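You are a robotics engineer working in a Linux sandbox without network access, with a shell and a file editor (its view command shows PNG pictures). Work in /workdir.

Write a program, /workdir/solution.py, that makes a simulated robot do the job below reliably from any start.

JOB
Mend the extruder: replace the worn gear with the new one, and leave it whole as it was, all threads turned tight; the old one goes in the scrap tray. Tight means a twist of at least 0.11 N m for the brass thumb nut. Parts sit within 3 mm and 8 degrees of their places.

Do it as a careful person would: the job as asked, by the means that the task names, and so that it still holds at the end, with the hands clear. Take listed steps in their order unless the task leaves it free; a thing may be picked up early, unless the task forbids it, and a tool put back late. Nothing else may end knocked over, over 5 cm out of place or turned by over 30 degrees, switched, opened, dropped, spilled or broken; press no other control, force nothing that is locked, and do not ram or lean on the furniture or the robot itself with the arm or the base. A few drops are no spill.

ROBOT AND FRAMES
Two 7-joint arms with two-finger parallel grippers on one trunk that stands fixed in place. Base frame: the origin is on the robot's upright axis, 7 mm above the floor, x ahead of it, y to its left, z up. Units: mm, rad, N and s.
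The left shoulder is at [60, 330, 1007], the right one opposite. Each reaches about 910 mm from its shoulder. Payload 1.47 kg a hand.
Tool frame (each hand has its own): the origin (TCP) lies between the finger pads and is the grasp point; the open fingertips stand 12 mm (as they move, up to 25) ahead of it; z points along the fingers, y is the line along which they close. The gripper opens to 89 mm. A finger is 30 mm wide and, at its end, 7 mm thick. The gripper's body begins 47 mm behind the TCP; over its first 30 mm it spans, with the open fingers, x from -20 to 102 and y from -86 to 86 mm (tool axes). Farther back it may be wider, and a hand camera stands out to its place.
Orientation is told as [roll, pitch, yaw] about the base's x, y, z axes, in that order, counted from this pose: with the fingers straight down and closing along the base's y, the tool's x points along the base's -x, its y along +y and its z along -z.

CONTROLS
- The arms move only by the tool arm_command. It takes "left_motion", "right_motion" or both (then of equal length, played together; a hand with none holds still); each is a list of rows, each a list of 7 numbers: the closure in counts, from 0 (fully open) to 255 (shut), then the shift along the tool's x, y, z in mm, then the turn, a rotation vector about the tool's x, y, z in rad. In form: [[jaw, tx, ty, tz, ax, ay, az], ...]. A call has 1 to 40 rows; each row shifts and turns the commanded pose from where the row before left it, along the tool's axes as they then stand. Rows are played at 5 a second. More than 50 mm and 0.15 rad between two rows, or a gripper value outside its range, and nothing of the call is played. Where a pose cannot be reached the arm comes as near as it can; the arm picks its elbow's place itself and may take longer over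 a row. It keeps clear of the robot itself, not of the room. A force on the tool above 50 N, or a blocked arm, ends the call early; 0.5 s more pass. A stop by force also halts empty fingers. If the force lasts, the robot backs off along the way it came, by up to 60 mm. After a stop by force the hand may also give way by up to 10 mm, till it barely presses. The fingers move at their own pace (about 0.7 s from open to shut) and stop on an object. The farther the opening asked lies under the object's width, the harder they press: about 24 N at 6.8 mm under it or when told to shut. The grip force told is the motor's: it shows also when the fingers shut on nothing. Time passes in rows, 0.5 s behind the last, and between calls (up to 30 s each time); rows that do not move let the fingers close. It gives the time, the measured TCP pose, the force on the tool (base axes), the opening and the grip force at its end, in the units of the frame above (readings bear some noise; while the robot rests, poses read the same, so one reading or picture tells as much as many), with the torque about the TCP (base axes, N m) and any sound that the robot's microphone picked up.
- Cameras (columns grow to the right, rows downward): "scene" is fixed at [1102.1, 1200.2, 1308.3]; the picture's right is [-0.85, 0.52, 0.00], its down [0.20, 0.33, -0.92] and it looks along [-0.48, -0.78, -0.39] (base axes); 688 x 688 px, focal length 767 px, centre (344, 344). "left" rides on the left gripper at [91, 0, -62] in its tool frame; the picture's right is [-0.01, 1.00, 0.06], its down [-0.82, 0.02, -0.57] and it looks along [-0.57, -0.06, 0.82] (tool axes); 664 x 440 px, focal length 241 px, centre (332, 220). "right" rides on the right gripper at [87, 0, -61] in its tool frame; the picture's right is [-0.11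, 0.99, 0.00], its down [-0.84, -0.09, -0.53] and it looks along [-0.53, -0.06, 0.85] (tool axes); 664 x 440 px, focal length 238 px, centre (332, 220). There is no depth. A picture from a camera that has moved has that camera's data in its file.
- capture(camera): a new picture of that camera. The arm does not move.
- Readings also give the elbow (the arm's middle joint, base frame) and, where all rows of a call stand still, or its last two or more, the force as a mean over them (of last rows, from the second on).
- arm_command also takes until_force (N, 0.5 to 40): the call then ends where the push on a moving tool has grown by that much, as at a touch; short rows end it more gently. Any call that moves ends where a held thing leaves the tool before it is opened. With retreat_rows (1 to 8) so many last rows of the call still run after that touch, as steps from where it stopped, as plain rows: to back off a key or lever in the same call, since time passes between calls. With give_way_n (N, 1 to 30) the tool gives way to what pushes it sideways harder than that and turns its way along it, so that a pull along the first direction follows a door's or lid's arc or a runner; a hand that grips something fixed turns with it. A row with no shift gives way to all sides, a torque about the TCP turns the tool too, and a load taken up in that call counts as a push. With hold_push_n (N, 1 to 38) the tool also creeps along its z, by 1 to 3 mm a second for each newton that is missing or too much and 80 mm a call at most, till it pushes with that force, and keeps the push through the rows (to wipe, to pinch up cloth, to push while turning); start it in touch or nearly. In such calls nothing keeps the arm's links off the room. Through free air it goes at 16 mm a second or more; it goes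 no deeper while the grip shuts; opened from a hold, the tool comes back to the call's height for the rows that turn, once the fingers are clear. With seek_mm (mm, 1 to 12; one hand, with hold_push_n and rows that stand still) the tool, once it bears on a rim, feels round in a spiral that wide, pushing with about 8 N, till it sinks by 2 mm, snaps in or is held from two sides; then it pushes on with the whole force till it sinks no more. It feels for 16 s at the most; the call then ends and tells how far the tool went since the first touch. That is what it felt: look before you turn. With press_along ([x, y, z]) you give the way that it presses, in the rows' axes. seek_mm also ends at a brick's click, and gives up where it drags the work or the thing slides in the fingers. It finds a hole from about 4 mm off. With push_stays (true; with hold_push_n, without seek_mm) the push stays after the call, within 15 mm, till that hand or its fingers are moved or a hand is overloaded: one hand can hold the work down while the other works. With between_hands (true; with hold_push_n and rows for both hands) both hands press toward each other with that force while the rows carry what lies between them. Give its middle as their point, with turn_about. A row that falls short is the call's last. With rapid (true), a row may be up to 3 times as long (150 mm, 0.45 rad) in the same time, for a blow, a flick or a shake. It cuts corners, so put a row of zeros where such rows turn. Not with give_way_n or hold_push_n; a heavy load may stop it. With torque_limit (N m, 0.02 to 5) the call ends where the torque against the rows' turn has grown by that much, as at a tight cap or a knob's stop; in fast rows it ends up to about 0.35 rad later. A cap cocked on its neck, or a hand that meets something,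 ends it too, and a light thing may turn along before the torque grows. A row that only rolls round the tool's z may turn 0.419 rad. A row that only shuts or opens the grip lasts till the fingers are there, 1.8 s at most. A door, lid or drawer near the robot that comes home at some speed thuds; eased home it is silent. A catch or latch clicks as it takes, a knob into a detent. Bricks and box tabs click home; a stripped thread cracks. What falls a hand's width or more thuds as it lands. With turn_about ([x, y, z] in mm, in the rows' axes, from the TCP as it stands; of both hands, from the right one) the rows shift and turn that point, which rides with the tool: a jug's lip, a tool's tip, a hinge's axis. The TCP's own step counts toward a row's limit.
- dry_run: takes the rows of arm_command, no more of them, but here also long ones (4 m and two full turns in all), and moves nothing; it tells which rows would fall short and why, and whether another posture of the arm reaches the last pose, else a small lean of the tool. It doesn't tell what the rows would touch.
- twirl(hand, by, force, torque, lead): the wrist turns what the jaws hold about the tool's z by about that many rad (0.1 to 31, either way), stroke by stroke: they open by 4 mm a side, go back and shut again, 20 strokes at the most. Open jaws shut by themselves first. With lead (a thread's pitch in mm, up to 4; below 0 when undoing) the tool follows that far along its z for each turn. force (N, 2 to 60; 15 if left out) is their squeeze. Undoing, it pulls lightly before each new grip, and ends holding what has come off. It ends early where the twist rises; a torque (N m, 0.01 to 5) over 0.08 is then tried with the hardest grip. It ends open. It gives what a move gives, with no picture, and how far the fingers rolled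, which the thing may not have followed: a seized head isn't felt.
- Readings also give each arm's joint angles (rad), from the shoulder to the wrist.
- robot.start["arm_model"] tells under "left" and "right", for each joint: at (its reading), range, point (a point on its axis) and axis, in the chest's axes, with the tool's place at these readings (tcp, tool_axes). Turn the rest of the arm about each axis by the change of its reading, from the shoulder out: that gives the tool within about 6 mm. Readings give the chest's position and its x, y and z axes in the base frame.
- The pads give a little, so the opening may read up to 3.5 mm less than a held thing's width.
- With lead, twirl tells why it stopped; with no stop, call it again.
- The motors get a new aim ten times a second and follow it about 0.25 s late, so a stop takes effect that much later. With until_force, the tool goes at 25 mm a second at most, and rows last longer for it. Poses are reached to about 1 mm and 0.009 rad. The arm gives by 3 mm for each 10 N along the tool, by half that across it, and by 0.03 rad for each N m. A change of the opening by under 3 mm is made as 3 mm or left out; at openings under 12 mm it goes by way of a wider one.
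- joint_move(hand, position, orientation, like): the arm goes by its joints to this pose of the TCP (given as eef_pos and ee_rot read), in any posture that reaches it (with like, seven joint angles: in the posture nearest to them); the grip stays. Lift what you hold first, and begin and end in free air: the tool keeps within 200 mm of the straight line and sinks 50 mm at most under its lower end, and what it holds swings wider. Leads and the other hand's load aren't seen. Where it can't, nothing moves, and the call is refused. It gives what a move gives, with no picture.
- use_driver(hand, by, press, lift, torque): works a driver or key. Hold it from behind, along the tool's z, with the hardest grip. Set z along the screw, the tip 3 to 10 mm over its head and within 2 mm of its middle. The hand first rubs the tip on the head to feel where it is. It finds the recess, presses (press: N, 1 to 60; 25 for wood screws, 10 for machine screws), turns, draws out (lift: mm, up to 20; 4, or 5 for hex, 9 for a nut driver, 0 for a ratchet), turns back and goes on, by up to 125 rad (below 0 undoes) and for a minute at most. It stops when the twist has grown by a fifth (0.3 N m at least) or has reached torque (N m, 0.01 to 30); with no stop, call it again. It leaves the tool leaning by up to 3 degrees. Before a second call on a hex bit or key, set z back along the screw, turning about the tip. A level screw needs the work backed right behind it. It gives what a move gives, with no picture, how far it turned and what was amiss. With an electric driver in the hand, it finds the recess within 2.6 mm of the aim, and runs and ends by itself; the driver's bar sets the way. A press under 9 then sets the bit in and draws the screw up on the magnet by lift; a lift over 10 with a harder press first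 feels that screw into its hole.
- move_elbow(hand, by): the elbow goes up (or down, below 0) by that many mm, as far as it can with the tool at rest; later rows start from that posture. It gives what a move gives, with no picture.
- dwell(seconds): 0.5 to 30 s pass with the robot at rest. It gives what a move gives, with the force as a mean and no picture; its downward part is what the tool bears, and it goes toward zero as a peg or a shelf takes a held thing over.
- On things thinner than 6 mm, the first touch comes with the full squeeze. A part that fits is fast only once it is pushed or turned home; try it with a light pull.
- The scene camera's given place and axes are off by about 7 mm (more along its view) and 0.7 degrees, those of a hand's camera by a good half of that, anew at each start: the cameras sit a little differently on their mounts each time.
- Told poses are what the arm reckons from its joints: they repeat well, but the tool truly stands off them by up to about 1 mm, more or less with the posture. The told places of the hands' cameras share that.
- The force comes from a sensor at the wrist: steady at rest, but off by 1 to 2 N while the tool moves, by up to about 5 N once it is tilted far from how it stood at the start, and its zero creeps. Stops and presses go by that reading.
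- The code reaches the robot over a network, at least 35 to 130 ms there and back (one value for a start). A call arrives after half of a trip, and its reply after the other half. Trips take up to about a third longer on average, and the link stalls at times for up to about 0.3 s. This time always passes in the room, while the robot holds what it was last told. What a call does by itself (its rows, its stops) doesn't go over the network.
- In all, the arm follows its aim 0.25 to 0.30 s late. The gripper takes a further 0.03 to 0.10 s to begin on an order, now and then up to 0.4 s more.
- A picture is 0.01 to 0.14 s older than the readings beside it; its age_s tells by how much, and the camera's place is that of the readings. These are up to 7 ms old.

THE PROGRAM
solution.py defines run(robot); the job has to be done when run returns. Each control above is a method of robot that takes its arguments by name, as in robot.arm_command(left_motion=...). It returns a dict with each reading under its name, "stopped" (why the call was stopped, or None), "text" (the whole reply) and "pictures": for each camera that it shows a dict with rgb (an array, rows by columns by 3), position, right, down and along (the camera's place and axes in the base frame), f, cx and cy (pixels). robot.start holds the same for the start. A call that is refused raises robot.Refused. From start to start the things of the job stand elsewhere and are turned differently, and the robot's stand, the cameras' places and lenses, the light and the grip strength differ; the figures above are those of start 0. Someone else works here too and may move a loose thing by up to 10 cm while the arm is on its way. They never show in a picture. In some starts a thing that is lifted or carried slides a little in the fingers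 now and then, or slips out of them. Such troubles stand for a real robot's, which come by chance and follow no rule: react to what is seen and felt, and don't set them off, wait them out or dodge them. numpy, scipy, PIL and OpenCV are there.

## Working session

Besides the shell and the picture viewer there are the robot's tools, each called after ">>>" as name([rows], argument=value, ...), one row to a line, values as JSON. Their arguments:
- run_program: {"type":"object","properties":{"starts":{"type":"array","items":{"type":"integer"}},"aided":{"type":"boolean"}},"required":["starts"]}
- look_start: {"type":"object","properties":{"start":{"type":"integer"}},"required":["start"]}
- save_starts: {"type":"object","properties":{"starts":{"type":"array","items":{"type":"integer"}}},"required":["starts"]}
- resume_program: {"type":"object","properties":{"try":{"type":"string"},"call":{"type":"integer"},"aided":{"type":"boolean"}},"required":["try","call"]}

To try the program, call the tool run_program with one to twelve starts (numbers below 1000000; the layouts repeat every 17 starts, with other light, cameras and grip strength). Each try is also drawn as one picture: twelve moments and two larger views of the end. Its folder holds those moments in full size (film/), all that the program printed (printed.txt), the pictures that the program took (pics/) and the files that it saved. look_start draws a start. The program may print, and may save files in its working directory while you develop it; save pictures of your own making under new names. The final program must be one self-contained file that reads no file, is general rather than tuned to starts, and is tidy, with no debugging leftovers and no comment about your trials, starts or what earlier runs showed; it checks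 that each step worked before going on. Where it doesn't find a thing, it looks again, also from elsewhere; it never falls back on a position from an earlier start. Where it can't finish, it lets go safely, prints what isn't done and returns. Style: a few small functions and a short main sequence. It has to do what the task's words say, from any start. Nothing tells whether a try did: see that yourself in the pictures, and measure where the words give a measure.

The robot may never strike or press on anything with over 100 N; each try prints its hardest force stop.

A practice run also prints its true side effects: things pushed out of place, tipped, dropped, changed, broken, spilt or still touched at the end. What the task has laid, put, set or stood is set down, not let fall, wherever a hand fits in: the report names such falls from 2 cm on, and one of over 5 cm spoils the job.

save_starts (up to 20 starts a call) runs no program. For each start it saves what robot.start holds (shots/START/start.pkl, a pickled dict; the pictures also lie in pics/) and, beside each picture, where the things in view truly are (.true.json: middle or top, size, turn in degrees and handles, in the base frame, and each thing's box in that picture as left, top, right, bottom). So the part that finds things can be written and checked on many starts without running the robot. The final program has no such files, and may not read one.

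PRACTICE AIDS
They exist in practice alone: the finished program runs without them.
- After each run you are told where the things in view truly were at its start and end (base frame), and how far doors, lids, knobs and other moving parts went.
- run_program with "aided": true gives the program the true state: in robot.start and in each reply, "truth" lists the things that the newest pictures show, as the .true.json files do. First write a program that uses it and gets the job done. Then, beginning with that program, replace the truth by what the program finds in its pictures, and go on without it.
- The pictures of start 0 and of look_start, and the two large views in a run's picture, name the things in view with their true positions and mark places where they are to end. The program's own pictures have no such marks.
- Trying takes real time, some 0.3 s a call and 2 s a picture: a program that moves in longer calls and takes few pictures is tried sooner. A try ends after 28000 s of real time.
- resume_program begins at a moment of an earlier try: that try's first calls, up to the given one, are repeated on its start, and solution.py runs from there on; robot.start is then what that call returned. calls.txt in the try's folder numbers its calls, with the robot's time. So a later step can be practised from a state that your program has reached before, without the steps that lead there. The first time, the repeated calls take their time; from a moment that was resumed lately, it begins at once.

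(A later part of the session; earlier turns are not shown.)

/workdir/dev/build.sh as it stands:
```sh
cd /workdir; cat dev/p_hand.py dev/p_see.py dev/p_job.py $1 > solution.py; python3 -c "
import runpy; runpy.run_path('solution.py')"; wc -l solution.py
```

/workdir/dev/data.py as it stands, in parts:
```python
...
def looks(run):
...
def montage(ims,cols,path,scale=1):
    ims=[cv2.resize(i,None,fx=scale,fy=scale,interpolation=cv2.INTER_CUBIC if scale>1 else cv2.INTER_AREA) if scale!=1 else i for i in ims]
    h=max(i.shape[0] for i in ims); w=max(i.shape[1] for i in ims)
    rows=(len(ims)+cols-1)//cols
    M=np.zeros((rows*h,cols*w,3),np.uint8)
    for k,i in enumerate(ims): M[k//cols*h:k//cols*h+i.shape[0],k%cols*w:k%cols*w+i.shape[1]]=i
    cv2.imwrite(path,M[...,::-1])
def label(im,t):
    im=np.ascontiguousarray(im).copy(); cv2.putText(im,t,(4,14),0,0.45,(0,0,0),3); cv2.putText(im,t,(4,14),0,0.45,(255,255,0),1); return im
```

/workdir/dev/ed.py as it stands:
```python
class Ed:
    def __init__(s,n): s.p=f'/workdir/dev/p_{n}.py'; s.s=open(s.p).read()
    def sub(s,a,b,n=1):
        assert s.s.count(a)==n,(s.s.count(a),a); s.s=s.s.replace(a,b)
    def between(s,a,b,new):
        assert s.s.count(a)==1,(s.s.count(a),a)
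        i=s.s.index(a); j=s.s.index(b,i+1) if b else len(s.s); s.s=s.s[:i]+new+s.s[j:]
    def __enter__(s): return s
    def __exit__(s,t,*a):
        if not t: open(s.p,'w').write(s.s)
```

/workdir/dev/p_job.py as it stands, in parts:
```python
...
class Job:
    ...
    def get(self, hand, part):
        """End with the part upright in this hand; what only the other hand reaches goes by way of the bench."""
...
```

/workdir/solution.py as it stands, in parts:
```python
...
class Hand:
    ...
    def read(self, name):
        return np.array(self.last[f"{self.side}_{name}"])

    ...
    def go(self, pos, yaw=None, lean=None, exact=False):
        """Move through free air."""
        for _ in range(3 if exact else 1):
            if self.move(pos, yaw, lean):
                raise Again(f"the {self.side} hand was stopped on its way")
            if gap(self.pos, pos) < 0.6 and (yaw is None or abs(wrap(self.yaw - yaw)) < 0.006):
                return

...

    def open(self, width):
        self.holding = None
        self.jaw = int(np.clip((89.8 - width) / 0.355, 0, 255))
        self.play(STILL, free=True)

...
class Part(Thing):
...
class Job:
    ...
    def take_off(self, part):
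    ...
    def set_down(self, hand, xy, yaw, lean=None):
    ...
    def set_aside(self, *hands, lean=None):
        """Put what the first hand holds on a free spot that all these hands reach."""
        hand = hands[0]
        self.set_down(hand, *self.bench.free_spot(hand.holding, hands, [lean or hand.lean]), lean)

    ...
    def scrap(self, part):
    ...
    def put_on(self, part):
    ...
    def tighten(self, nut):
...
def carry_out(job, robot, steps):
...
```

View /workdir/runs/036_start345/film.png

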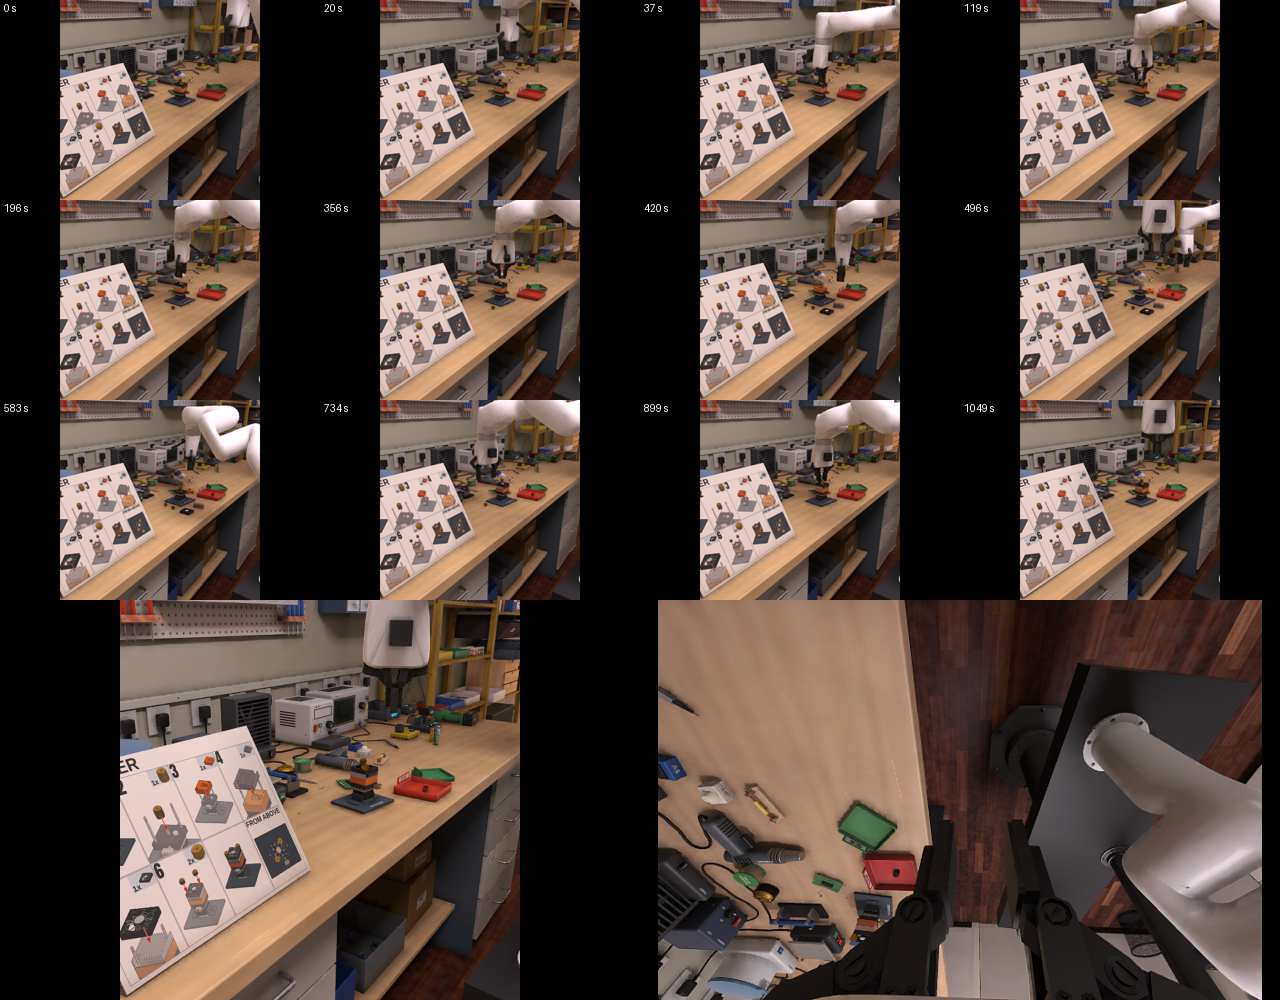

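```bash
cd /workdir && cat dev/data.py | head -60; cat > dev/t40.py <<'E'
import sys; sys.path.insert(0,'/workdir/dev')
from data import *
import cv2, numpy as np
ims=[]
for run,ns in (('028_start310',[165,186,195,200]),('036_start340',[149,164,198,218]),('025_start33',[149,163,211,228])):
    Ls=looks(run)[1]
    for n in ns:
        l=min(Ls,key=lambda l:abs(l['n']-n)); p=l['pic']
        T=[t for t in l.get('truth',[]) if t['name']=='new gear']
        if T: c=np.array(T[0]['centre']); tilt=T[0]['tilt']
        else:
            c={211:np.array([552.6,192.8,864]),228:np.array([650.1,352,864])}[n]; tilt='?180'
        s=np.array([p[k] for k in('right','down','along')])@(c-np.array(p['position'])); u,v=(p['f']*s[:2]/s[2]+[p['cx'],p['cy']]).astype(int)
        im=cv2.resize(p['rgb'][v-28:v+28,u-28:u+28],None,fx=6,fy=6,interpolation=cv2.INTER_CUBIC)
        im=(255*(im/255.)**0.7).astype(np.uint8)
        ims.append(label(im,f'{run[-3:]} {n} tilt {tilt}'))
montage(ims,4,'/workdir/out/a.png',1)
E
python3 dev/t40.py
```

```text
import pickle, numpy as np, cv2, glob
def load(run):
    L=pickle.load(open(f'/workdir/runs/{run}/log.pkl','rb'))
    for name,k,r in L:
        if isinstance(r,dict):
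            for p in r.get('pictures',{}).values():
                if isinstance(p['rgb'],bytes): p['rgb']=cv2.imdecode(np.frombuffer(p['rgb'],np.uint8),1)
    return L
def looks(run):
    L=load(run); out=[]; last=L[0][2]; n=0
    for i,(name,k,r) in enumerate(L):
        if name not in('print','start'): n+=1
        if name=='capture':
            tag=L[i+1][2][5:] if i+1<len(L) and L[i+1][0]=='print' else ''
            s=k['camera']
            out.append(dict(n=n,tag=tag,side=s,pic=r['pictures'][s],truth=r.get('truth'),last=last))
        elif name!='print': last=r
    return L[0][2],out
def montage(ims,cols,path,scale=1):
    ims=[cv2.resize(i,None,fx=scale,fy=scale,interpolation=cv2.INTER_CUBIC if scale>1 else cv2.INTER_AREA) if scale!=1 else i for i in ims]
    h=max(i.shape[0] for i in ims); w=max(i.shape[1] for i in ims)
    rows=(len(ims)+cols-1)//cols
    M=np.zeros((rows*h,cols*w,3),np.uint8)
    for k,i in enumerate(ims): M[k//cols*h:k//cols*h+i.shape[0],k%cols*w:k%cols*w+i.shape[1]]=i
    cv2.imwrite(path,M[...,::-1])
def label(im,t):
    im=np.ascontiguousarray(im).copy(); cv2.putText(im,t,(4,14),0,0.45,(0,0,0),3); cv2.putText(im,t,(4,14),0,0.45,(255,255,0),1); return im
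```

View /workdir/out/a.png

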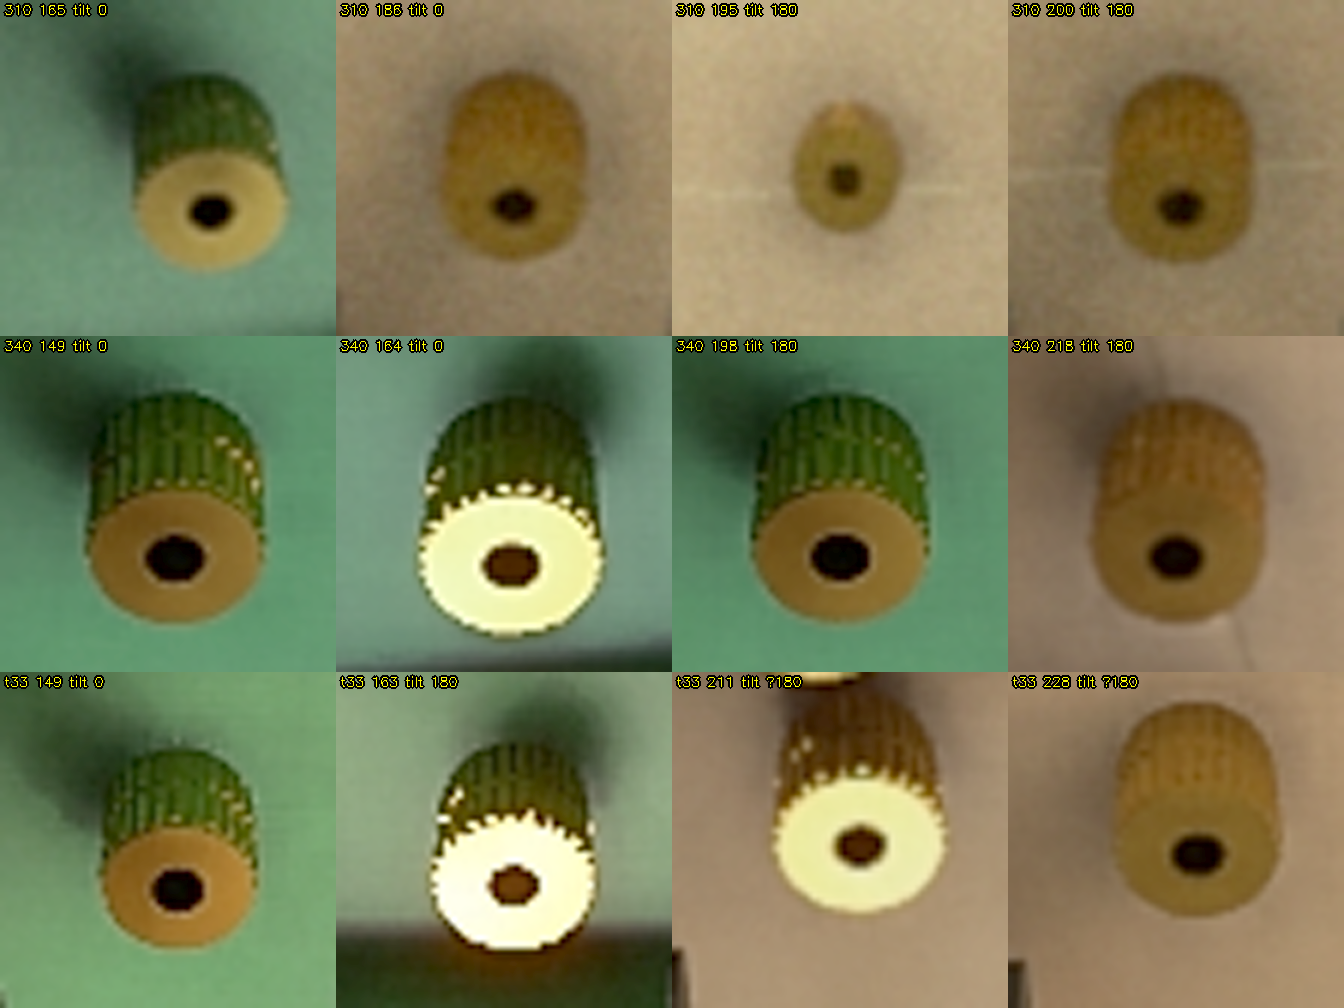

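```bash
cd /workdir/dev && python3 - <<'E'
from ed import Ed
with Ed('hand') as e:
    e.sub("""    def twirl(self, **how):""",'''    def loosen(self):
        """Open fingers that are shut on anything but a part they carry."""
        if self.jaw == 255 and not self.holding:
            self.open(self.read("width") + 10)

    def twirl(self, **how):''')
with Ed('job') as e:
    e.sub("""                if not self.working.holding and self.working.jaw == 255:
                    self.working.open(self.working.read("width") + 10)
""","""                self.working.loosen()
""")
    e.sub("""        hand = self.working
        if hand.holding:
            self.set_aside(hand)
""","""        hand = self.working
        hand.loosen()
        if hand.holding:
            self.set_aside(hand)
""")
    e.sub("""class Job:
""",'''class Job:
    """The steps of the repair. A step that goes amiss raises Again and starts over from how things stand."""

''')
    e.sub("""class Part(Thing):
""",'''class Part(Thing):
    """A thing of the job, with how it is fitted and held."""

''')
    e.sub("""def carry_out(job, robot, steps):
""",'''def carry_out(job, robot, steps):
    """Do the steps in order; if one cannot be done, tell what is left."""
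''')
    e.sub("""    def take_off(self, part):
""",'''    def take_off(self, part):
        """Grip a fitted part, unscrew it if it is a nut, and draw it off the studs."""
''')
    e.sub("""    def put_on(self, part):
""",'''    def put_on(self, part):
        """Lower a part onto its seat, feeling for the holes if it stops short; a nut is also started."""
''')
    e.sub("""    def tighten(self, nut):
""",'''    def tighten(self, nut):
        """Run a nut down to its torque, and feel that it is on its seat."""
''')
    e.sub("""    def scrap(self, part):
""",'''    def scrap(self, part):
        """Set a part down in the scrap tray, and see that it lies there."""
''')
    e.sub("""    def set_down(self, hand, xy, yaw, lean=None):
""",'''    def set_down(self, hand, xy, yaw, lean=None):
        """Lower the held part at xy till it touches, and let go."""
''')
    e.sub("""        \"\"\"How far the hand at xy stays from what stands round a loose part, while it closes on that part.\"\"\"
""",'''        """How far the hand at xy stays from the studs, the stack or whatever else stands round a loose part."""
''')
E
cd /workdir && sh dev/build.sh && python3 - <<'E'
import ast,re
s=open('solution.py').read(); t=ast.parse(s)
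names=set()
for n in ast.walk(t):
    if isinstance(n,(ast.FunctionDef,ast.ClassDef)): names.add(n.name)
    if isinstance(n,ast.Name) and isinstance(n.ctx,ast.Store): names.add(n.id)
    if isinstance(n,ast.Attribute) and isinstance(n.ctx,ast.Store): names.add(n.attr)
    if isinstance(n,ast.alias): names.add(n.asname or n.name)
print([n for n in names if len(re.findall(r'\b%s\b'%n,s))<2])
for f in ast.walk(t):
    if isinstance(f,ast.FunctionDef):
        st={n.id for n in ast.walk(f) if isinstance(n,ast.Name) and isinstance(n.ctx,ast.Store)}|{a.arg for a in f.args.args}
        ld={n.id for n in ast.walk(f) if isinstance(n,ast.Name) and isinstance(n.ctx,ast.Load)}
        if st-ld-{'_'}: print(f.name,st-ld)
print(sorted(((f.end_lineno-f.lineno+1,f.name) for f in ast.walk(t) if isinstance(f,ast.FunctionDef)),reverse=True)[:8])
print(max(map(len,s.splitlines())), 'truth' in s, 'open(' in s.replace('.open(','').replace('def open(',''))
E
cp solution.py dev/sol_037_final.py
```

```text
1130 solution.py
[]
[(32, 'measure_extruder'), (27, 'see'), (26, 'get'), (24, 'put_on'), (23, 'close_in'), (22, 'straddle'), (22, 'best_grip'), (20, 'move')]
120 False False
```

>>> run_program(starts=[1000,1001,1002,1003,1004,1005,1006,1007,1008,1009,1010,1011])

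```text
start 1000: the program ran to its end; ended at 1160 s after 378 calls; force stops 0; side effects: none; picture: runs/037_start1000/film.png
truly, at the start (base frame, mm): extruder middle [546.0, 239.0, 911.0], turned -125.0 degrees; new gear middle [572.0, 6.0, 872.0], turned 75.0 degrees; gear cover middle [546.0, 239.0, 925.0], turned -125.0 degrees; finned cooler middle [546.0, 239.0, 939.0], turned -125.0 degrees; cooling fan middle [546.0, 240.0, 950.0], turned -125.0 degrees; brass thumb nut middle [541.0, 265.0, 961.0], turned -125.0 degrees; brass thumb nut middle [550.0, 214.0, 962.0], turned 126.0 degrees; scrap tray top [568.0, -164.0, 864.0], turned -104.0 degrees; spares tray middle [573.0, -15.0, 874.0], turned -103.0 degrees; scrap tray middle [568.0, -164.0, 880.0], turned -104.0 degrees
truly, at the end (base frame, mm): extruder middle [541.0, 236.0, 911.0], turned -126.0 degrees; gear cover middle [541.0, 236.0, 925.0], turned -126.0 degrees; finned cooler middle [541.0, 236.0, 939.0], turned -126.0 degrees; cooling fan middle [542.0, 236.0, 950.0], turned -126.0 degrees; brass thumb nut middle [538.0, 261.0, 961.0], turned -65.0 degrees; brass thumb nut middle [545.0, 211.0, 961.0], turned -40.0 degrees; worn gear middle [567.0, -166.0, 872.0], turned -54.0 degrees; scrap tray top [568.0, -163.0, 864.0], turned -104.0 degrees; extruder leaflet middle [529.0, 705.0, 991.0], turned -89.0 degrees; scrap tray middle [568.0, -163.0, 880.0], turned -104.0 degrees
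truly, parts that move: reflow hot plate start key slides from 0 (shut) to 3 (open) mm: -0 at the start, -0 to -0 on the way, -0 at the end; brass wool slides from 0 (shut) to 10 (open) mm: -0 at the start, -0 to -0 on the way, -0 at the end; hot air gun trigger slides from 0 (shut) to 9 (open) mm: -0 at the start, -0 to -0 on the way, -0 at the end
Trying again: the worn gear is no longer there.
Trying again: the worn gear is out of the right hand's reach.

start 1001: the program ran to its end; ended at 1145 s after 341 calls; force stops 0; side effects: none; picture: runs/037_start1001/film.png
truly, at the start (base frame, mm): extruder middle [694.0, 273.0, 912.0], turned -88.0 degrees; new gear middle [640.0, 65.0, 873.0], turned -102.0 degrees; gear cover middle [694.0, 273.0, 926.0], turned -88.0 degrees; finned cooler middle [694.0, 273.0, 940.0], turned -88.0 degrees; cooling fan middle [694.0, 273.0, 951.0], turned -88.0 degrees; brass thumb nut middle [676.0, 290.0, 963.0], turned 26.0 degrees; brass thumb nut middle [713.0, 255.0, 962.0], turned -88.0 degrees; scrap tray top [672.0, -191.0, 866.0], turned -104.0 degrees; scrap tray middle [672.0, -191.0, 882.0], turned -104.0 degrees; spares tray middle [663.0, 58.0, 876.0], turned -85.0 degrees
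truly, at the end (base frame, mm): extruder middle [693.0, 272.0, 912.0], turned -88.0 degrees; gear cover middle [692.0, 273.0, 926.0], turned -88.0 degrees; finned cooler middle [692.0, 272.0, 940.0], turned -88.0 degrees; cooling fan middle [692.0, 272.0, 951.0], turned -89.0 degrees; brass thumb nut middle [674.0, 290.0, 962.0], turned -9.0 degrees; brass thumb nut middle [711.0, 255.0, 962.0], turned 104.0 degrees; worn gear middle [666.0, -193.0, 873.0], turned -128.0 degrees; scrap tray top [672.0, -191.0, 866.0], turned -104.0 degrees
truly, parts that move: reflow hot plate start key slides from 0 (shut) to 3 (open) mm: -0 at the start, -0 to -0 on the way, -0 at the end; brass wool slides from 0 (shut) to 10 (open) mm: -0 at the start, -0 to -0 on the way, -0 at the end; hot air gun trigger slides from 0 (shut) to 9 (open) mm: -0 at the start, -0 to -0 on the way, -0 at the end
Trying again: the thumb nut is no longer there.

start 1002: the program ran to its end; ended at 1080 s after 335 calls; force stops 0; side effects: none; picture: runs/037_start1002/film.png
truly, at the start (base frame, mm): extruder middle [651.0, 221.0, 909.0], turned -37.0 degrees; new gear middle [568.0, -196.0, 868.0], turned -71.0 degrees; gear cover middle [651.0, 221.0, 923.0], turned -37.0 degrees; finned cooler middle [651.0, 221.0, 937.0], turned -37.0 degrees; cooling fan middle [651.0, 221.0, 948.0], turned -37.0 degrees; brass thumb nut middle [625.0, 218.0, 960.0], turned -37.0 degrees; brass thumb nut middle [677.0, 225.0, 960.0], turned -37.0 degrees; scrap tray top [577.0, -30.0, 860.0], turned -110.0 degrees; scrap tray middle [577.0, -30.0, 876.0], turned -110.0 degrees; spares tray middle [566.0, -179.0, 871.0], turned -114.0 degrees
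truly, at the end (base frame, mm): extruder middle [649.0, 223.0, 909.0], turned -37.0 degrees; gear cover middle [650.0, 223.0, 923.0], turned -37.0 degrees; finned cooler middle [648.0, 223.0, 937.0], turned -37.0 degrees; cooling fan middle [649.0, 223.0, 948.0], turned -37.0 degrees; brass thumb nut middle [623.0, 219.0, 960.0], turned 166.0 degrees; brass thumb nut middle [675.0, 227.0, 960.0], turned 125.0 degrees; worn gear middle [570.0, -28.0, 868.0], turned 167.0 degrees; scrap tray top [577.0, -30.0, 860.0], turned -110.0 degrees; spares tray middle [566.0, -179.0, 871.0], turned -114.0 degrees
truly, parts that move: reflow hot plate start key slides from 0 (shut) to 3 (open) mm: -0 at the start, -0 to -0 on the way, -0 at the end; brass wool slides from 0 (shut) to 10 (open) mm: -0 at the start, -0 to -0 on the way, -0 at the end; hot air gun trigger slides from 0 (shut) to 9 (open) mm: -0 at the start, -0 to -0 on the way, -0 at the end; glue gun switch turns from -7 (shut) to 7 (open) degrees: -7 at the start, -7 to -7 on the way, -7 at the end

start 1003: the program ran to its end; ended at 1064 s after 337 calls; force stops 0; side effects: none; picture: runs/037_start1003/film.png
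truly, at the start (base frame, mm): extruder middle [623.0, 396.0, 907.0], turned -89.0 degrees; new gear middle [636.0, -90.0, 865.0], turned -30.0 degrees; gear cover middle [623.0, 396.0, 922.0], turned -89.0 degrees; finned cooler middle [623.0, 396.0, 936.0], turned -89.0 degrees; cooling fan middle [623.0, 396.0, 948.0], turned -89.0 degrees; brass thumb nut middle [604.0, 415.0, 961.0], turned 116.0 degrees; brass thumb nut middle [643.0, 378.0, 961.0], turned 53.0 degrees; scrap tray top [616.0, 90.0, 857.0], turned -101.0 degrees; scrap tray middle [616.0, 90.0, 874.0], turned -101.0 degrees; spares tray middle [631.0, -77.0, 868.0], turned -103.0 degrees; extruder leaflet middle [600.0, 753.0, 989.0], turned -89.0 degrees
truly, at the end (base frame, mm): extruder middle [620.0, 398.0, 907.0], turned -91.0 degrees; gear cover middle [620.0, 398.0, 922.0], turned -92.0 degrees; finned cooler middle [620.0, 398.0, 936.0], turned -91.0 degrees; cooling fan middle [620.0, 399.0, 948.0], turned -91.0 degrees; brass thumb nut middle [601.0, 417.0, 960.0], turned 40.0 degrees; brass thumb nut middle [638.0, 379.0, 960.0], turned -56.0 degrees; worn gear middle [609.0, 90.0, 865.0], turned -174.0 degrees; scrap tray top [616.0, 90.0, 857.0], turned -101.0 degrees
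truly, parts that move: reflow hot plate start key slides from 0 (shut) to 3 (open) mm: -0 at the start, -0 to -0 on the way, -0 at the end; brass wool slides from 0 (shut) to 10 (open) mm: -0 at the start, -0 to -0 on the way, -0 at the end; hot air gun trigger slides from 0 (shut) to 9 (open) mm: -0 at the start, -0 to -0 on the way, -0 at the end

start 1004: the program ran to its end; ended at 1231 s after 361 calls; force stops 0; side effects: none; picture: runs/037_start1004/film.png
truly, at the start (base frame, mm): extruder middle [573.0, 242.0, 922.0], turned -94.0 degrees; new gear middle [583.0, -117.0, 880.0], turned 140.0 degrees; gear cover middle [573.0, 242.0, 936.0], turned -94.0 degrees; finned cooler middle [573.0, 242.0, 951.0], turned -94.0 degrees; cooling fan middle [573.0, 242.0, 962.0], turned -94.0 degrees; brass thumb nut middle [556.0, 262.0, 974.0], turned -94.0 degrees; brass thumb nut middle [591.0, 221.0, 974.0], turned 66.0 degrees; scrap tray top [568.0, 60.0, 873.0], turned -96.0 degrees; scrap tray middle [568.0, 60.0, 889.0], turned -96.0 degrees
truly, at the end (base frame, mm): extruder middle [566.0, 243.0, 922.0], turned -89.0 degrees; gear cover middle [565.0, 242.0, 936.0], turned -89.0 degrees; finned cooler middle [565.0, 243.0, 951.0], turned -90.0 degrees; cooling fan middle [565.0, 243.0, 962.0], turned -89.0 degrees; brass thumb nut middle [547.0, 261.0, 974.0], turned 13.0 degrees; brass thumb nut middle [585.0, 224.0, 974.0], turned -85.0 degrees; worn gear middle [562.0, 59.0, 880.0], turned 174.0 degrees; scrap tray top [568.0, 59.0, 873.0], turned -96.0 degrees
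truly, parts that move: reflow hot plate start key slides from 0 (shut) to 3 (open) mm: -0 at the start, -0 to -0 on the way, -0 at the end; brass wool slides from 0 (shut) to 10 (open) mm: -0 at the start, -0 to -0 on the way, -0 at the end; hot air gun trigger slides from 0 (shut) to 9 (open) mm: -0 at the start, -0 to -0 on the way, -0 at the end
Trying again: the new gear had to be moved clear.

start 1005: the program ran to its end; ended at 1130 s after 370 calls; force stops 0; side effects: none; picture: runs/037_start1005/film.png
truly, at the start (base frame, mm): extruder middle [701.0, 186.0, 917.0], turned -96.0 degrees; new gear middle [627.0, -235.0, 875.0], turned -88.0 degrees; gear cover middle [701.0, 186.0, 931.0], turned -96.0 degrees; finned cooler middle [701.0, 186.0, 946.0], turned -96.0 degrees; cooling fan middle [701.0, 186.0, 957.0], turned -96.0 degrees; brass thumb nut middle [685.0, 207.0, 969.0], turned -96.0 degrees; brass thumb nut middle [718.0, 166.0, 969.0], turned -34.0 degrees; scrap tray top [658.0, -53.0, 868.0], turned -81.0 degrees; scrap tray middle [658.0, -53.0, 885.0], turned -81.0 degrees; spares tray middle [641.0, -219.0, 878.0], turned -92.0 degrees
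truly, at the end (base frame, mm): extruder middle [676.0, 191.0, 917.0], turned -91.0 degrees; gear cover middle [676.0, 190.0, 931.0], turned -91.0 degrees; finned cooler middle [675.0, 191.0, 946.0], turned -91.0 degrees; cooling fan middle [675.0, 191.0, 957.0], turned -91.0 degrees; brass thumb nut middle [657.0, 210.0, 969.0], turned -156.0 degrees; brass thumb nut middle [694.0, 171.0, 969.0], turned -78.0 degrees; worn gear middle [661.0, -46.0, 876.0], turned -116.0 degrees; scrap tray top [659.0, -53.0, 868.0], turned -81.0 degrees
truly, parts that move: brass wool slides from 0 (shut) to 10 (open) mm: -0 at the start, -0 to -0 on the way, -0 at the end; reflow hot plate start key slides from 0 (shut) to 3 (open) mm: -0 at the start, -0 to -0 on the way, -0 at the end; hot air gun trigger slides from 0 (shut) to 9 (open) mm: -0 at the start, -0 to -0 on the way, -0 at the end

start 1006: the program ran to its end; ended at 1099 s after 355 calls; force stops 0; side effects: none; picture: runs/037_start1006/film.png
truly, at the start (base frame, mm): extruder middle [619.0, 115.0, 922.0], turned -105.0 degrees; new gear middle [543.0, -65.0, 881.0], turned -125.0 degrees; gear cover middle [619.0, 115.0, 936.0], turned -105.0 degrees; finned cooler middle [619.0, 115.0, 950.0], turned -105.0 degrees; cooling fan middle [619.0, 115.0, 961.0], turned -105.0 degrees; brass thumb nut middle [606.0, 137.0, 974.0], turned 142.0 degrees; brass thumb nut middle [632.0, 92.0, 973.0], turned 151.0 degrees; scrap tray top [599.0, -230.0, 874.0], turned -86.0 degrees; spares tray middle [568.0, -48.0, 885.0], turned -63.0 degrees; scrap tray middle [599.0, -230.0, 891.0], turned -86.0 degrees
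truly, at the end (base frame, mm): extruder middle [617.0, 117.0, 922.0], turned -104.0 degrees; gear cover middle [618.0, 117.0, 936.0], turned -103.0 degrees; finned cooler middle [617.0, 117.0, 950.0], turned -103.0 degrees; cooling fan middle [617.0, 117.0, 961.0], turned -103.0 degrees; brass thumb nut middle [604.0, 139.0, 973.0], turned -38.0 degrees; brass thumb nut middle [631.0, 94.0, 973.0], turned -146.0 degrees; worn gear middle [594.0, -233.0, 882.0], turned -138.0 degrees; scrap tray top [599.0, -230.0, 874.0], turned -86.0 degrees; extruder leaflet middle [612.0, 583.0, 1011.0], turned -89.0 degrees; scrap tray middle [599.0, -230.0, 891.0], turned -86.0 degrees
truly, parts that move: reflow hot plate start key slides from 0 (shut) to 3 (open) mm: -0 at the start, -0 to -0 on the way, -0 at the end; brass wool slides from 0 (shut) to 10 (open) mm: -0 at the start, -0 to -0 on the way, -0 at the end; hot air gun trigger slides from 0 (shut) to 9 (open) mm: -0 at the start, -0 to -0 on the way, -0 at the end
Trying again: the new gear had to be moved clear.

start 1007: the program ran to its end; ended at 1022 s after 356 calls; force stops 0; side effects: none; picture: runs/037_start1007/film.png
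truly, at the start (base frame, mm): extruder middle [617.0, 194.0, 915.0], turned 180.0 degrees; new gear middle [622.0, -88.0, 875.0], turned -28.0 degrees; gear cover middle [617.0, 194.0, 929.0], turned 180.0 degrees; finned cooler middle [617.0, 194.0, 942.0], turned 180.0 degrees; cooling fan middle [617.0, 194.0, 953.0], turned 180.0 degrees; brass thumb nut middle [635.0, 212.0, 965.0], turned -73.0 degrees; brass thumb nut middle [599.0, 176.0, 965.0], turned 104.0 degrees; scrap tray top [561.0, -288.0, 868.0], turned -86.0 degrees; spares tray middle [620.0, -99.0, 878.0], turned -87.0 degrees; scrap tray middle [561.0, -288.0, 885.0], turned -86.0 degrees
truly, at the end (base frame, mm): extruder middle [616.0, 193.0, 915.0], turned -180.0 degrees; gear cover middle [616.0, 194.0, 929.0], turned -180.0 degrees; finned cooler middle [615.0, 194.0, 942.0], turned -180.0 degrees; cooling fan middle [616.0, 194.0, 953.0], turned -180.0 degrees; brass thumb nut middle [634.0, 211.0, 964.0], turned -174.0 degrees; brass thumb nut middle [598.0, 176.0, 964.0], turned 112.0 degrees; worn gear middle [560.0, -287.0, 876.0], turned 51.0 degrees; scrap tray top [561.0, -288.0, 868.0], turned -86.0 degrees; scrap tray middle [561.0, -288.0, 885.0], turned -86.0 degrees; extruder leaflet middle [648.0, 578.0, 996.0], turned -93.0 degrees
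truly, parts that move: reflow hot plate start key slides from 0 (shut) to 3 (open) mm: -0 at the start, -0 to -0 on the way, -0 at the end; brass wool slides from 0 (shut) to 10 (open) mm: -0 at the start, -0 to -0 on the way, -0 at the end; hot air gun trigger slides from 0 (shut) to 9 (open) mm: -0 at the start, -0 to -0 on the way, -0 at the end
Trying again: the new gear is no longer there.

start 1008: the program ran to its end; ended at 1087 s after 349 calls; force stops 0; side effects: none; picture: runs/037_start1008/film.png
truly, at the start (base frame, mm): extruder middle [587.0, 164.0, 913.0], turned -91.0 degrees; new gear middle [544.0, -173.0, 874.0], turned -172.0 degrees; gear cover middle [587.0, 164.0, 927.0], turned -91.0 degrees; finned cooler middle [587.0, 164.0, 940.0], turned -91.0 degrees; cooling fan middle [587.0, 164.0, 951.0], turned -91.0 degrees; brass thumb nut middle [569.0, 182.0, 962.0], turned -91.0 degrees; brass thumb nut middle [604.0, 146.0, 962.0], turned 119.0 degrees; scrap tray top [511.0, -7.0, 867.0], turned -84.0 degrees; scrap tray middle [511.0, -7.0, 883.0], turned -84.0 degrees; spares tray middle [555.0, -143.0, 877.0], turned -36.0 degrees
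truly, at the end (base frame, mm): 
truly, parts that move: reflow hot plate start key slides from 0 (shut) to 3 (open) mm: -0 at the start, -0 to -0 on the way, -0 at the end; brass wool slides from 0 (shut) to 10 (open) mm: -0 at the start, -0 to -0 on the way, -0 at the end; hot air gun trigger slides from 0 (shut) to 9 (open) mm: -0 at the start, -0 to -0 on the way, -0 at the end
Trying again: the new gear had to be moved clear.

start 1009: the program ran to its end; ended at 1240 s after 352 calls; force stops 0; side effects: none; picture: runs/037_start1009/film.png
truly, at the start (base frame, mm): extruder middle [576.0, 132.0, 914.0], turned -57.0 degrees; new gear middle [545.0, -54.0, 875.0], turned -57.0 degrees; gear cover middle [576.0, 132.0, 928.0], turned -57.0 degrees; finned cooler middle [576.0, 132.0, 942.0], turned -57.0 degrees; cooling fan middle [576.0, 132.0, 953.0], turned -57.0 degrees; brass thumb nut middle [551.0, 137.0, 964.0], turned -57.0 degrees; brass thumb nut middle [601.0, 127.0, 965.0], turned -94.0 degrees; scrap tray top [566.0, -225.0, 868.0], turned -102.0 degrees; spares tray middle [537.0, -66.0, 879.0], turned -81.0 degrees; scrap tray middle [566.0, -225.0, 883.0], turned -102.0 degrees
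truly, at the end (base frame, mm): extruder middle [575.0, 134.0, 914.0], turned -57.0 degrees; gear cover middle [576.0, 133.0, 928.0], turned -57.0 degrees; finned cooler middle [574.0, 134.0, 942.0], turned -57.0 degrees; cooling fan middle [575.0, 133.0, 953.0], turned -57.0 degrees; brass thumb nut middle [550.0, 139.0, 964.0], turned -38.0 degrees; brass thumb nut middle [600.0, 129.0, 964.0], turned -23.0 degrees; worn gear middle [563.0, -227.0, 875.0], turned -152.0 degrees; scrap tray top [566.0, -225.0, 868.0], turned -103.0 degrees; extruder leaflet middle [506.0, 676.0, 1001.0], turned -86.0 degrees; scrap tray middle [566.0, -225.0, 883.0], turned -103.0 degrees; pasted board middle [671.0, 389.0, 866.0], turned -51.0 degrees
truly, parts that move: reflow hot plate start key slides from 0 (shut) to 3 (open) mm: -0 at the start, -0 to -0 on the way, -0 at the end; brass wool slides from 0 (shut) to 10 (open) mm: -0 at the start, -0 to -0 on the way, -0 at the end; hot air gun trigger slides from 0 (shut) to 9 (open) mm: -0 at the start, -0 to -0 on the way, -0 at the end
Trying again: the cooler is no longer there.

start 1010: the program ran to its end; ended at 1024 s after 355 calls; force stops 0; side effects: none; picture: runs/037_start1010/film.png
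truly, at the start (base frame, mm): extruder middle [630.0, 172.0, 915.0], turned -68.0 degrees; new gear middle [577.0, -51.0, 876.0], turned -29.0 degrees; gear cover middle [630.0, 172.0, 929.0], turned -68.0 degrees; finned cooler middle [630.0, 172.0, 943.0], turned -68.0 degrees; cooling fan middle [630.0, 172.0, 953.0], turned -68.0 degrees; brass thumb nut middle [607.0, 182.0, 965.0], turned -68.0 degrees; brass thumb nut middle [654.0, 162.0, 966.0], turned 19.0 degrees; scrap tray top [550.0, -247.0, 868.0], turned -71.0 degrees; scrap tray middle [550.0, -247.0, 884.0], turned -71.0 degrees; spares tray middle [596.0, -67.0, 879.0], turned -118.0 degrees
truly, at the end (base frame, mm): extruder middle [631.0, 173.0, 915.0], turned -66.0 degrees; gear cover middle [632.0, 172.0, 929.0], turned -66.0 degrees; finned cooler middle [632.0, 173.0, 943.0], turned -66.0 degrees; cooling fan middle [631.0, 173.0, 953.0], turned -66.0 degrees; brass thumb nut middle [608.0, 182.0, 965.0], turned 57.0 degrees; brass thumb nut middle [655.0, 164.0, 965.0], turned 86.0 degrees; worn gear middle [549.0, -247.0, 876.0], turned -100.0 degrees; scrap tray top [551.0, -247.0, 868.0], turned -71.0 degrees; scrap tray middle [551.0, -247.0, 884.0], turned -71.0 degrees; extruder leaflet middle [648.0, 640.0, 996.0], turned -93.0 degrees
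truly, parts that move: reflow hot plate start key slides from 0 (shut) to 3 (open) mm: -0 at the start, -0 to -0 on the way, -0 at the end; brass wool slides from 0 (shut) to 10 (open) mm: -0 at the start, -0 to -0 on the way, -0 at the end; hot air gun trigger slides from 0 (shut) to 9 (open) mm: -0 at the start, -0 to -0 on the way, -0 at the end
Trying again: the new gear had to be moved clear.

start 1011: the program ran to its end; ended at 1112 s after 333 calls; force stops 0; side effects: none; picture: runs/037_start1011/film.png
truly, at the start (base frame, mm): extruder middle [612.0, 165.0, 908.0], turned -145.0 degrees; new gear middle [572.0, -13.0, 867.0], turned -118.0 degrees; gear cover middle [612.0, 165.0, 922.0], turned -145.0 degrees; finned cooler middle [612.0, 165.0, 936.0], turned -145.0 degrees; cooling fan middle [612.0, 165.0, 947.0], turned -145.0 degrees; brass thumb nut middle [616.0, 191.0, 959.0], turned 111.0 degrees; brass thumb nut middle [607.0, 139.0, 959.0], turned -145.0 degrees; scrap tray top [557.0, -180.0, 859.0], turned -83.0 degrees; scrap tray middle [557.0, -180.0, 874.0], turned -83.0 degrees; spares tray middle [593.0, 1.0, 870.0], turned -93.0 degrees
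truly, at the end (base frame, mm): extruder middle [611.0, 166.0, 908.0], turned -145.0 degrees; gear cover middle [611.0, 166.0, 922.0], turned -144.0 degrees; finned cooler middle [612.0, 166.0, 936.0], turned -145.0 degrees; cooling fan middle [611.0, 166.0, 947.0], turned -145.0 degrees; brass thumb nut middle [616.0, 191.0, 959.0], turned 61.0 degrees; brass thumb nut middle [607.0, 140.0, 959.0], turned -17.0 degrees; worn gear middle [551.0, -182.0, 867.0], turned 169.0 degrees; scrap tray top [557.0, -180.0, 859.0], turned -83.0 degrees; scrap tray middle [557.0, -180.0, 874.0], turned -83.0 degrees; extruder leaflet middle [576.0, 727.0, 982.0], turned -88.0 degrees
truly, parts that move: reflow hot plate start key slides from 0 (shut) to 3 (open) mm: -0 at the start, -0 to -0 on the way, -0 at the end; brass wool slides from 0 (shut) to 10 (open) mm: -0 at the start, -0 to -0 on the way, -0 at the end; hot air gun trigger slides from 0 (shut) to 9 (open) mm: -0 at the start, -0 to -0 on the way, -0 at the end
```

```bash
cd /workdir && cmp solution.py dev/sol_037_final.py && echo same; ls runs | tail -13; ls runs/037_start1008 runs/037_start1008/pics | head -120; tail -25 runs/037_start1008/calls.txt | cut -c1-220
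```

```text
same
036_start345
037_start1000
037_start1001
037_start1002
037_start1003
037_start1004
037_start1005
037_start1006
037_start1007
037_start1008
037_start1009
037_start1010
037_start1011
runs/037_start1008:
calls.txt
film
film.png
pics
printed.txt
solution.py

runs/037_start1008/pics:
000_left.json
000_left.png
000_right.json
000_right.png
000_scene.json
000_scene.png
006_left.json
006_left.png
010_left.json
010_left.png
015_left.json
015_left.png
018_left.json
018_left.png
022_left.json
022_left.png
026_left.json
026_left.png
034_left.json
034_left.png
040_left.json
040_left.png
063_left.json
063_left.png
083_left.json
083_left.png
099_left.json
099_left.png
114_left.json
114_left.png
129_left.json
129_left.png
140_left.json
140_left.png
147_left.json
147_left.png
155_right.json
155_right.png
158_right.json
158_right.png
161_right.json
161_right.png
164_right.json
164_right.png
170_right.json
170_right.png
183_right.json
183_right.png
188_right.json
188_right.png
206_left.json
206_left.png
211_left.json
211_left.png
219_left.json
219_left.png
230_left.json
230_left.png
235_left.json
235_left.png
242_left.json
242_left.png
253_left.json
253_left.png
258_left.json
258_left.png
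267_left.json
267_left.png
278_left.json
278_left.png
283_left.json
283_left.png
290_left.json
290_left.png
301_left.json
301_left.png
306_left.json
306_left.png
313_left.json
313_left.png
326_left.json
326_left.png
331_left.json
331_left.png
338_left.json
338_left.png
350_left.json
350_left.png
367_left.json
367_left.png
325 936.4 s twirl
326 938.0 s arm_command
327 939.8 s arm_command
328 940.6 s arm_command
329 942.4 s arm_command
330 943.4 s arm_command
331 944.8 s arm_command
332 946.3 s arm_command
333 947.4 s dwell
334 947.5 s capture
335 948.9 s arm_command
336 949.9 s arm_command
337 950.7 s arm_command
338 951.6 s arm_command
339 953.0 s arm_command
340 1012.7 s twirl
341 1075.0 s twirl
342 1076.0 s arm_command
343 1077.3 s arm_command
344 1078.1 s arm_command
345 1079.9 s arm_command
346 1080.9 s arm_command
347 1082.0 s arm_command
348 1084.0 s arm_command
349 1086.8 s arm_command
```

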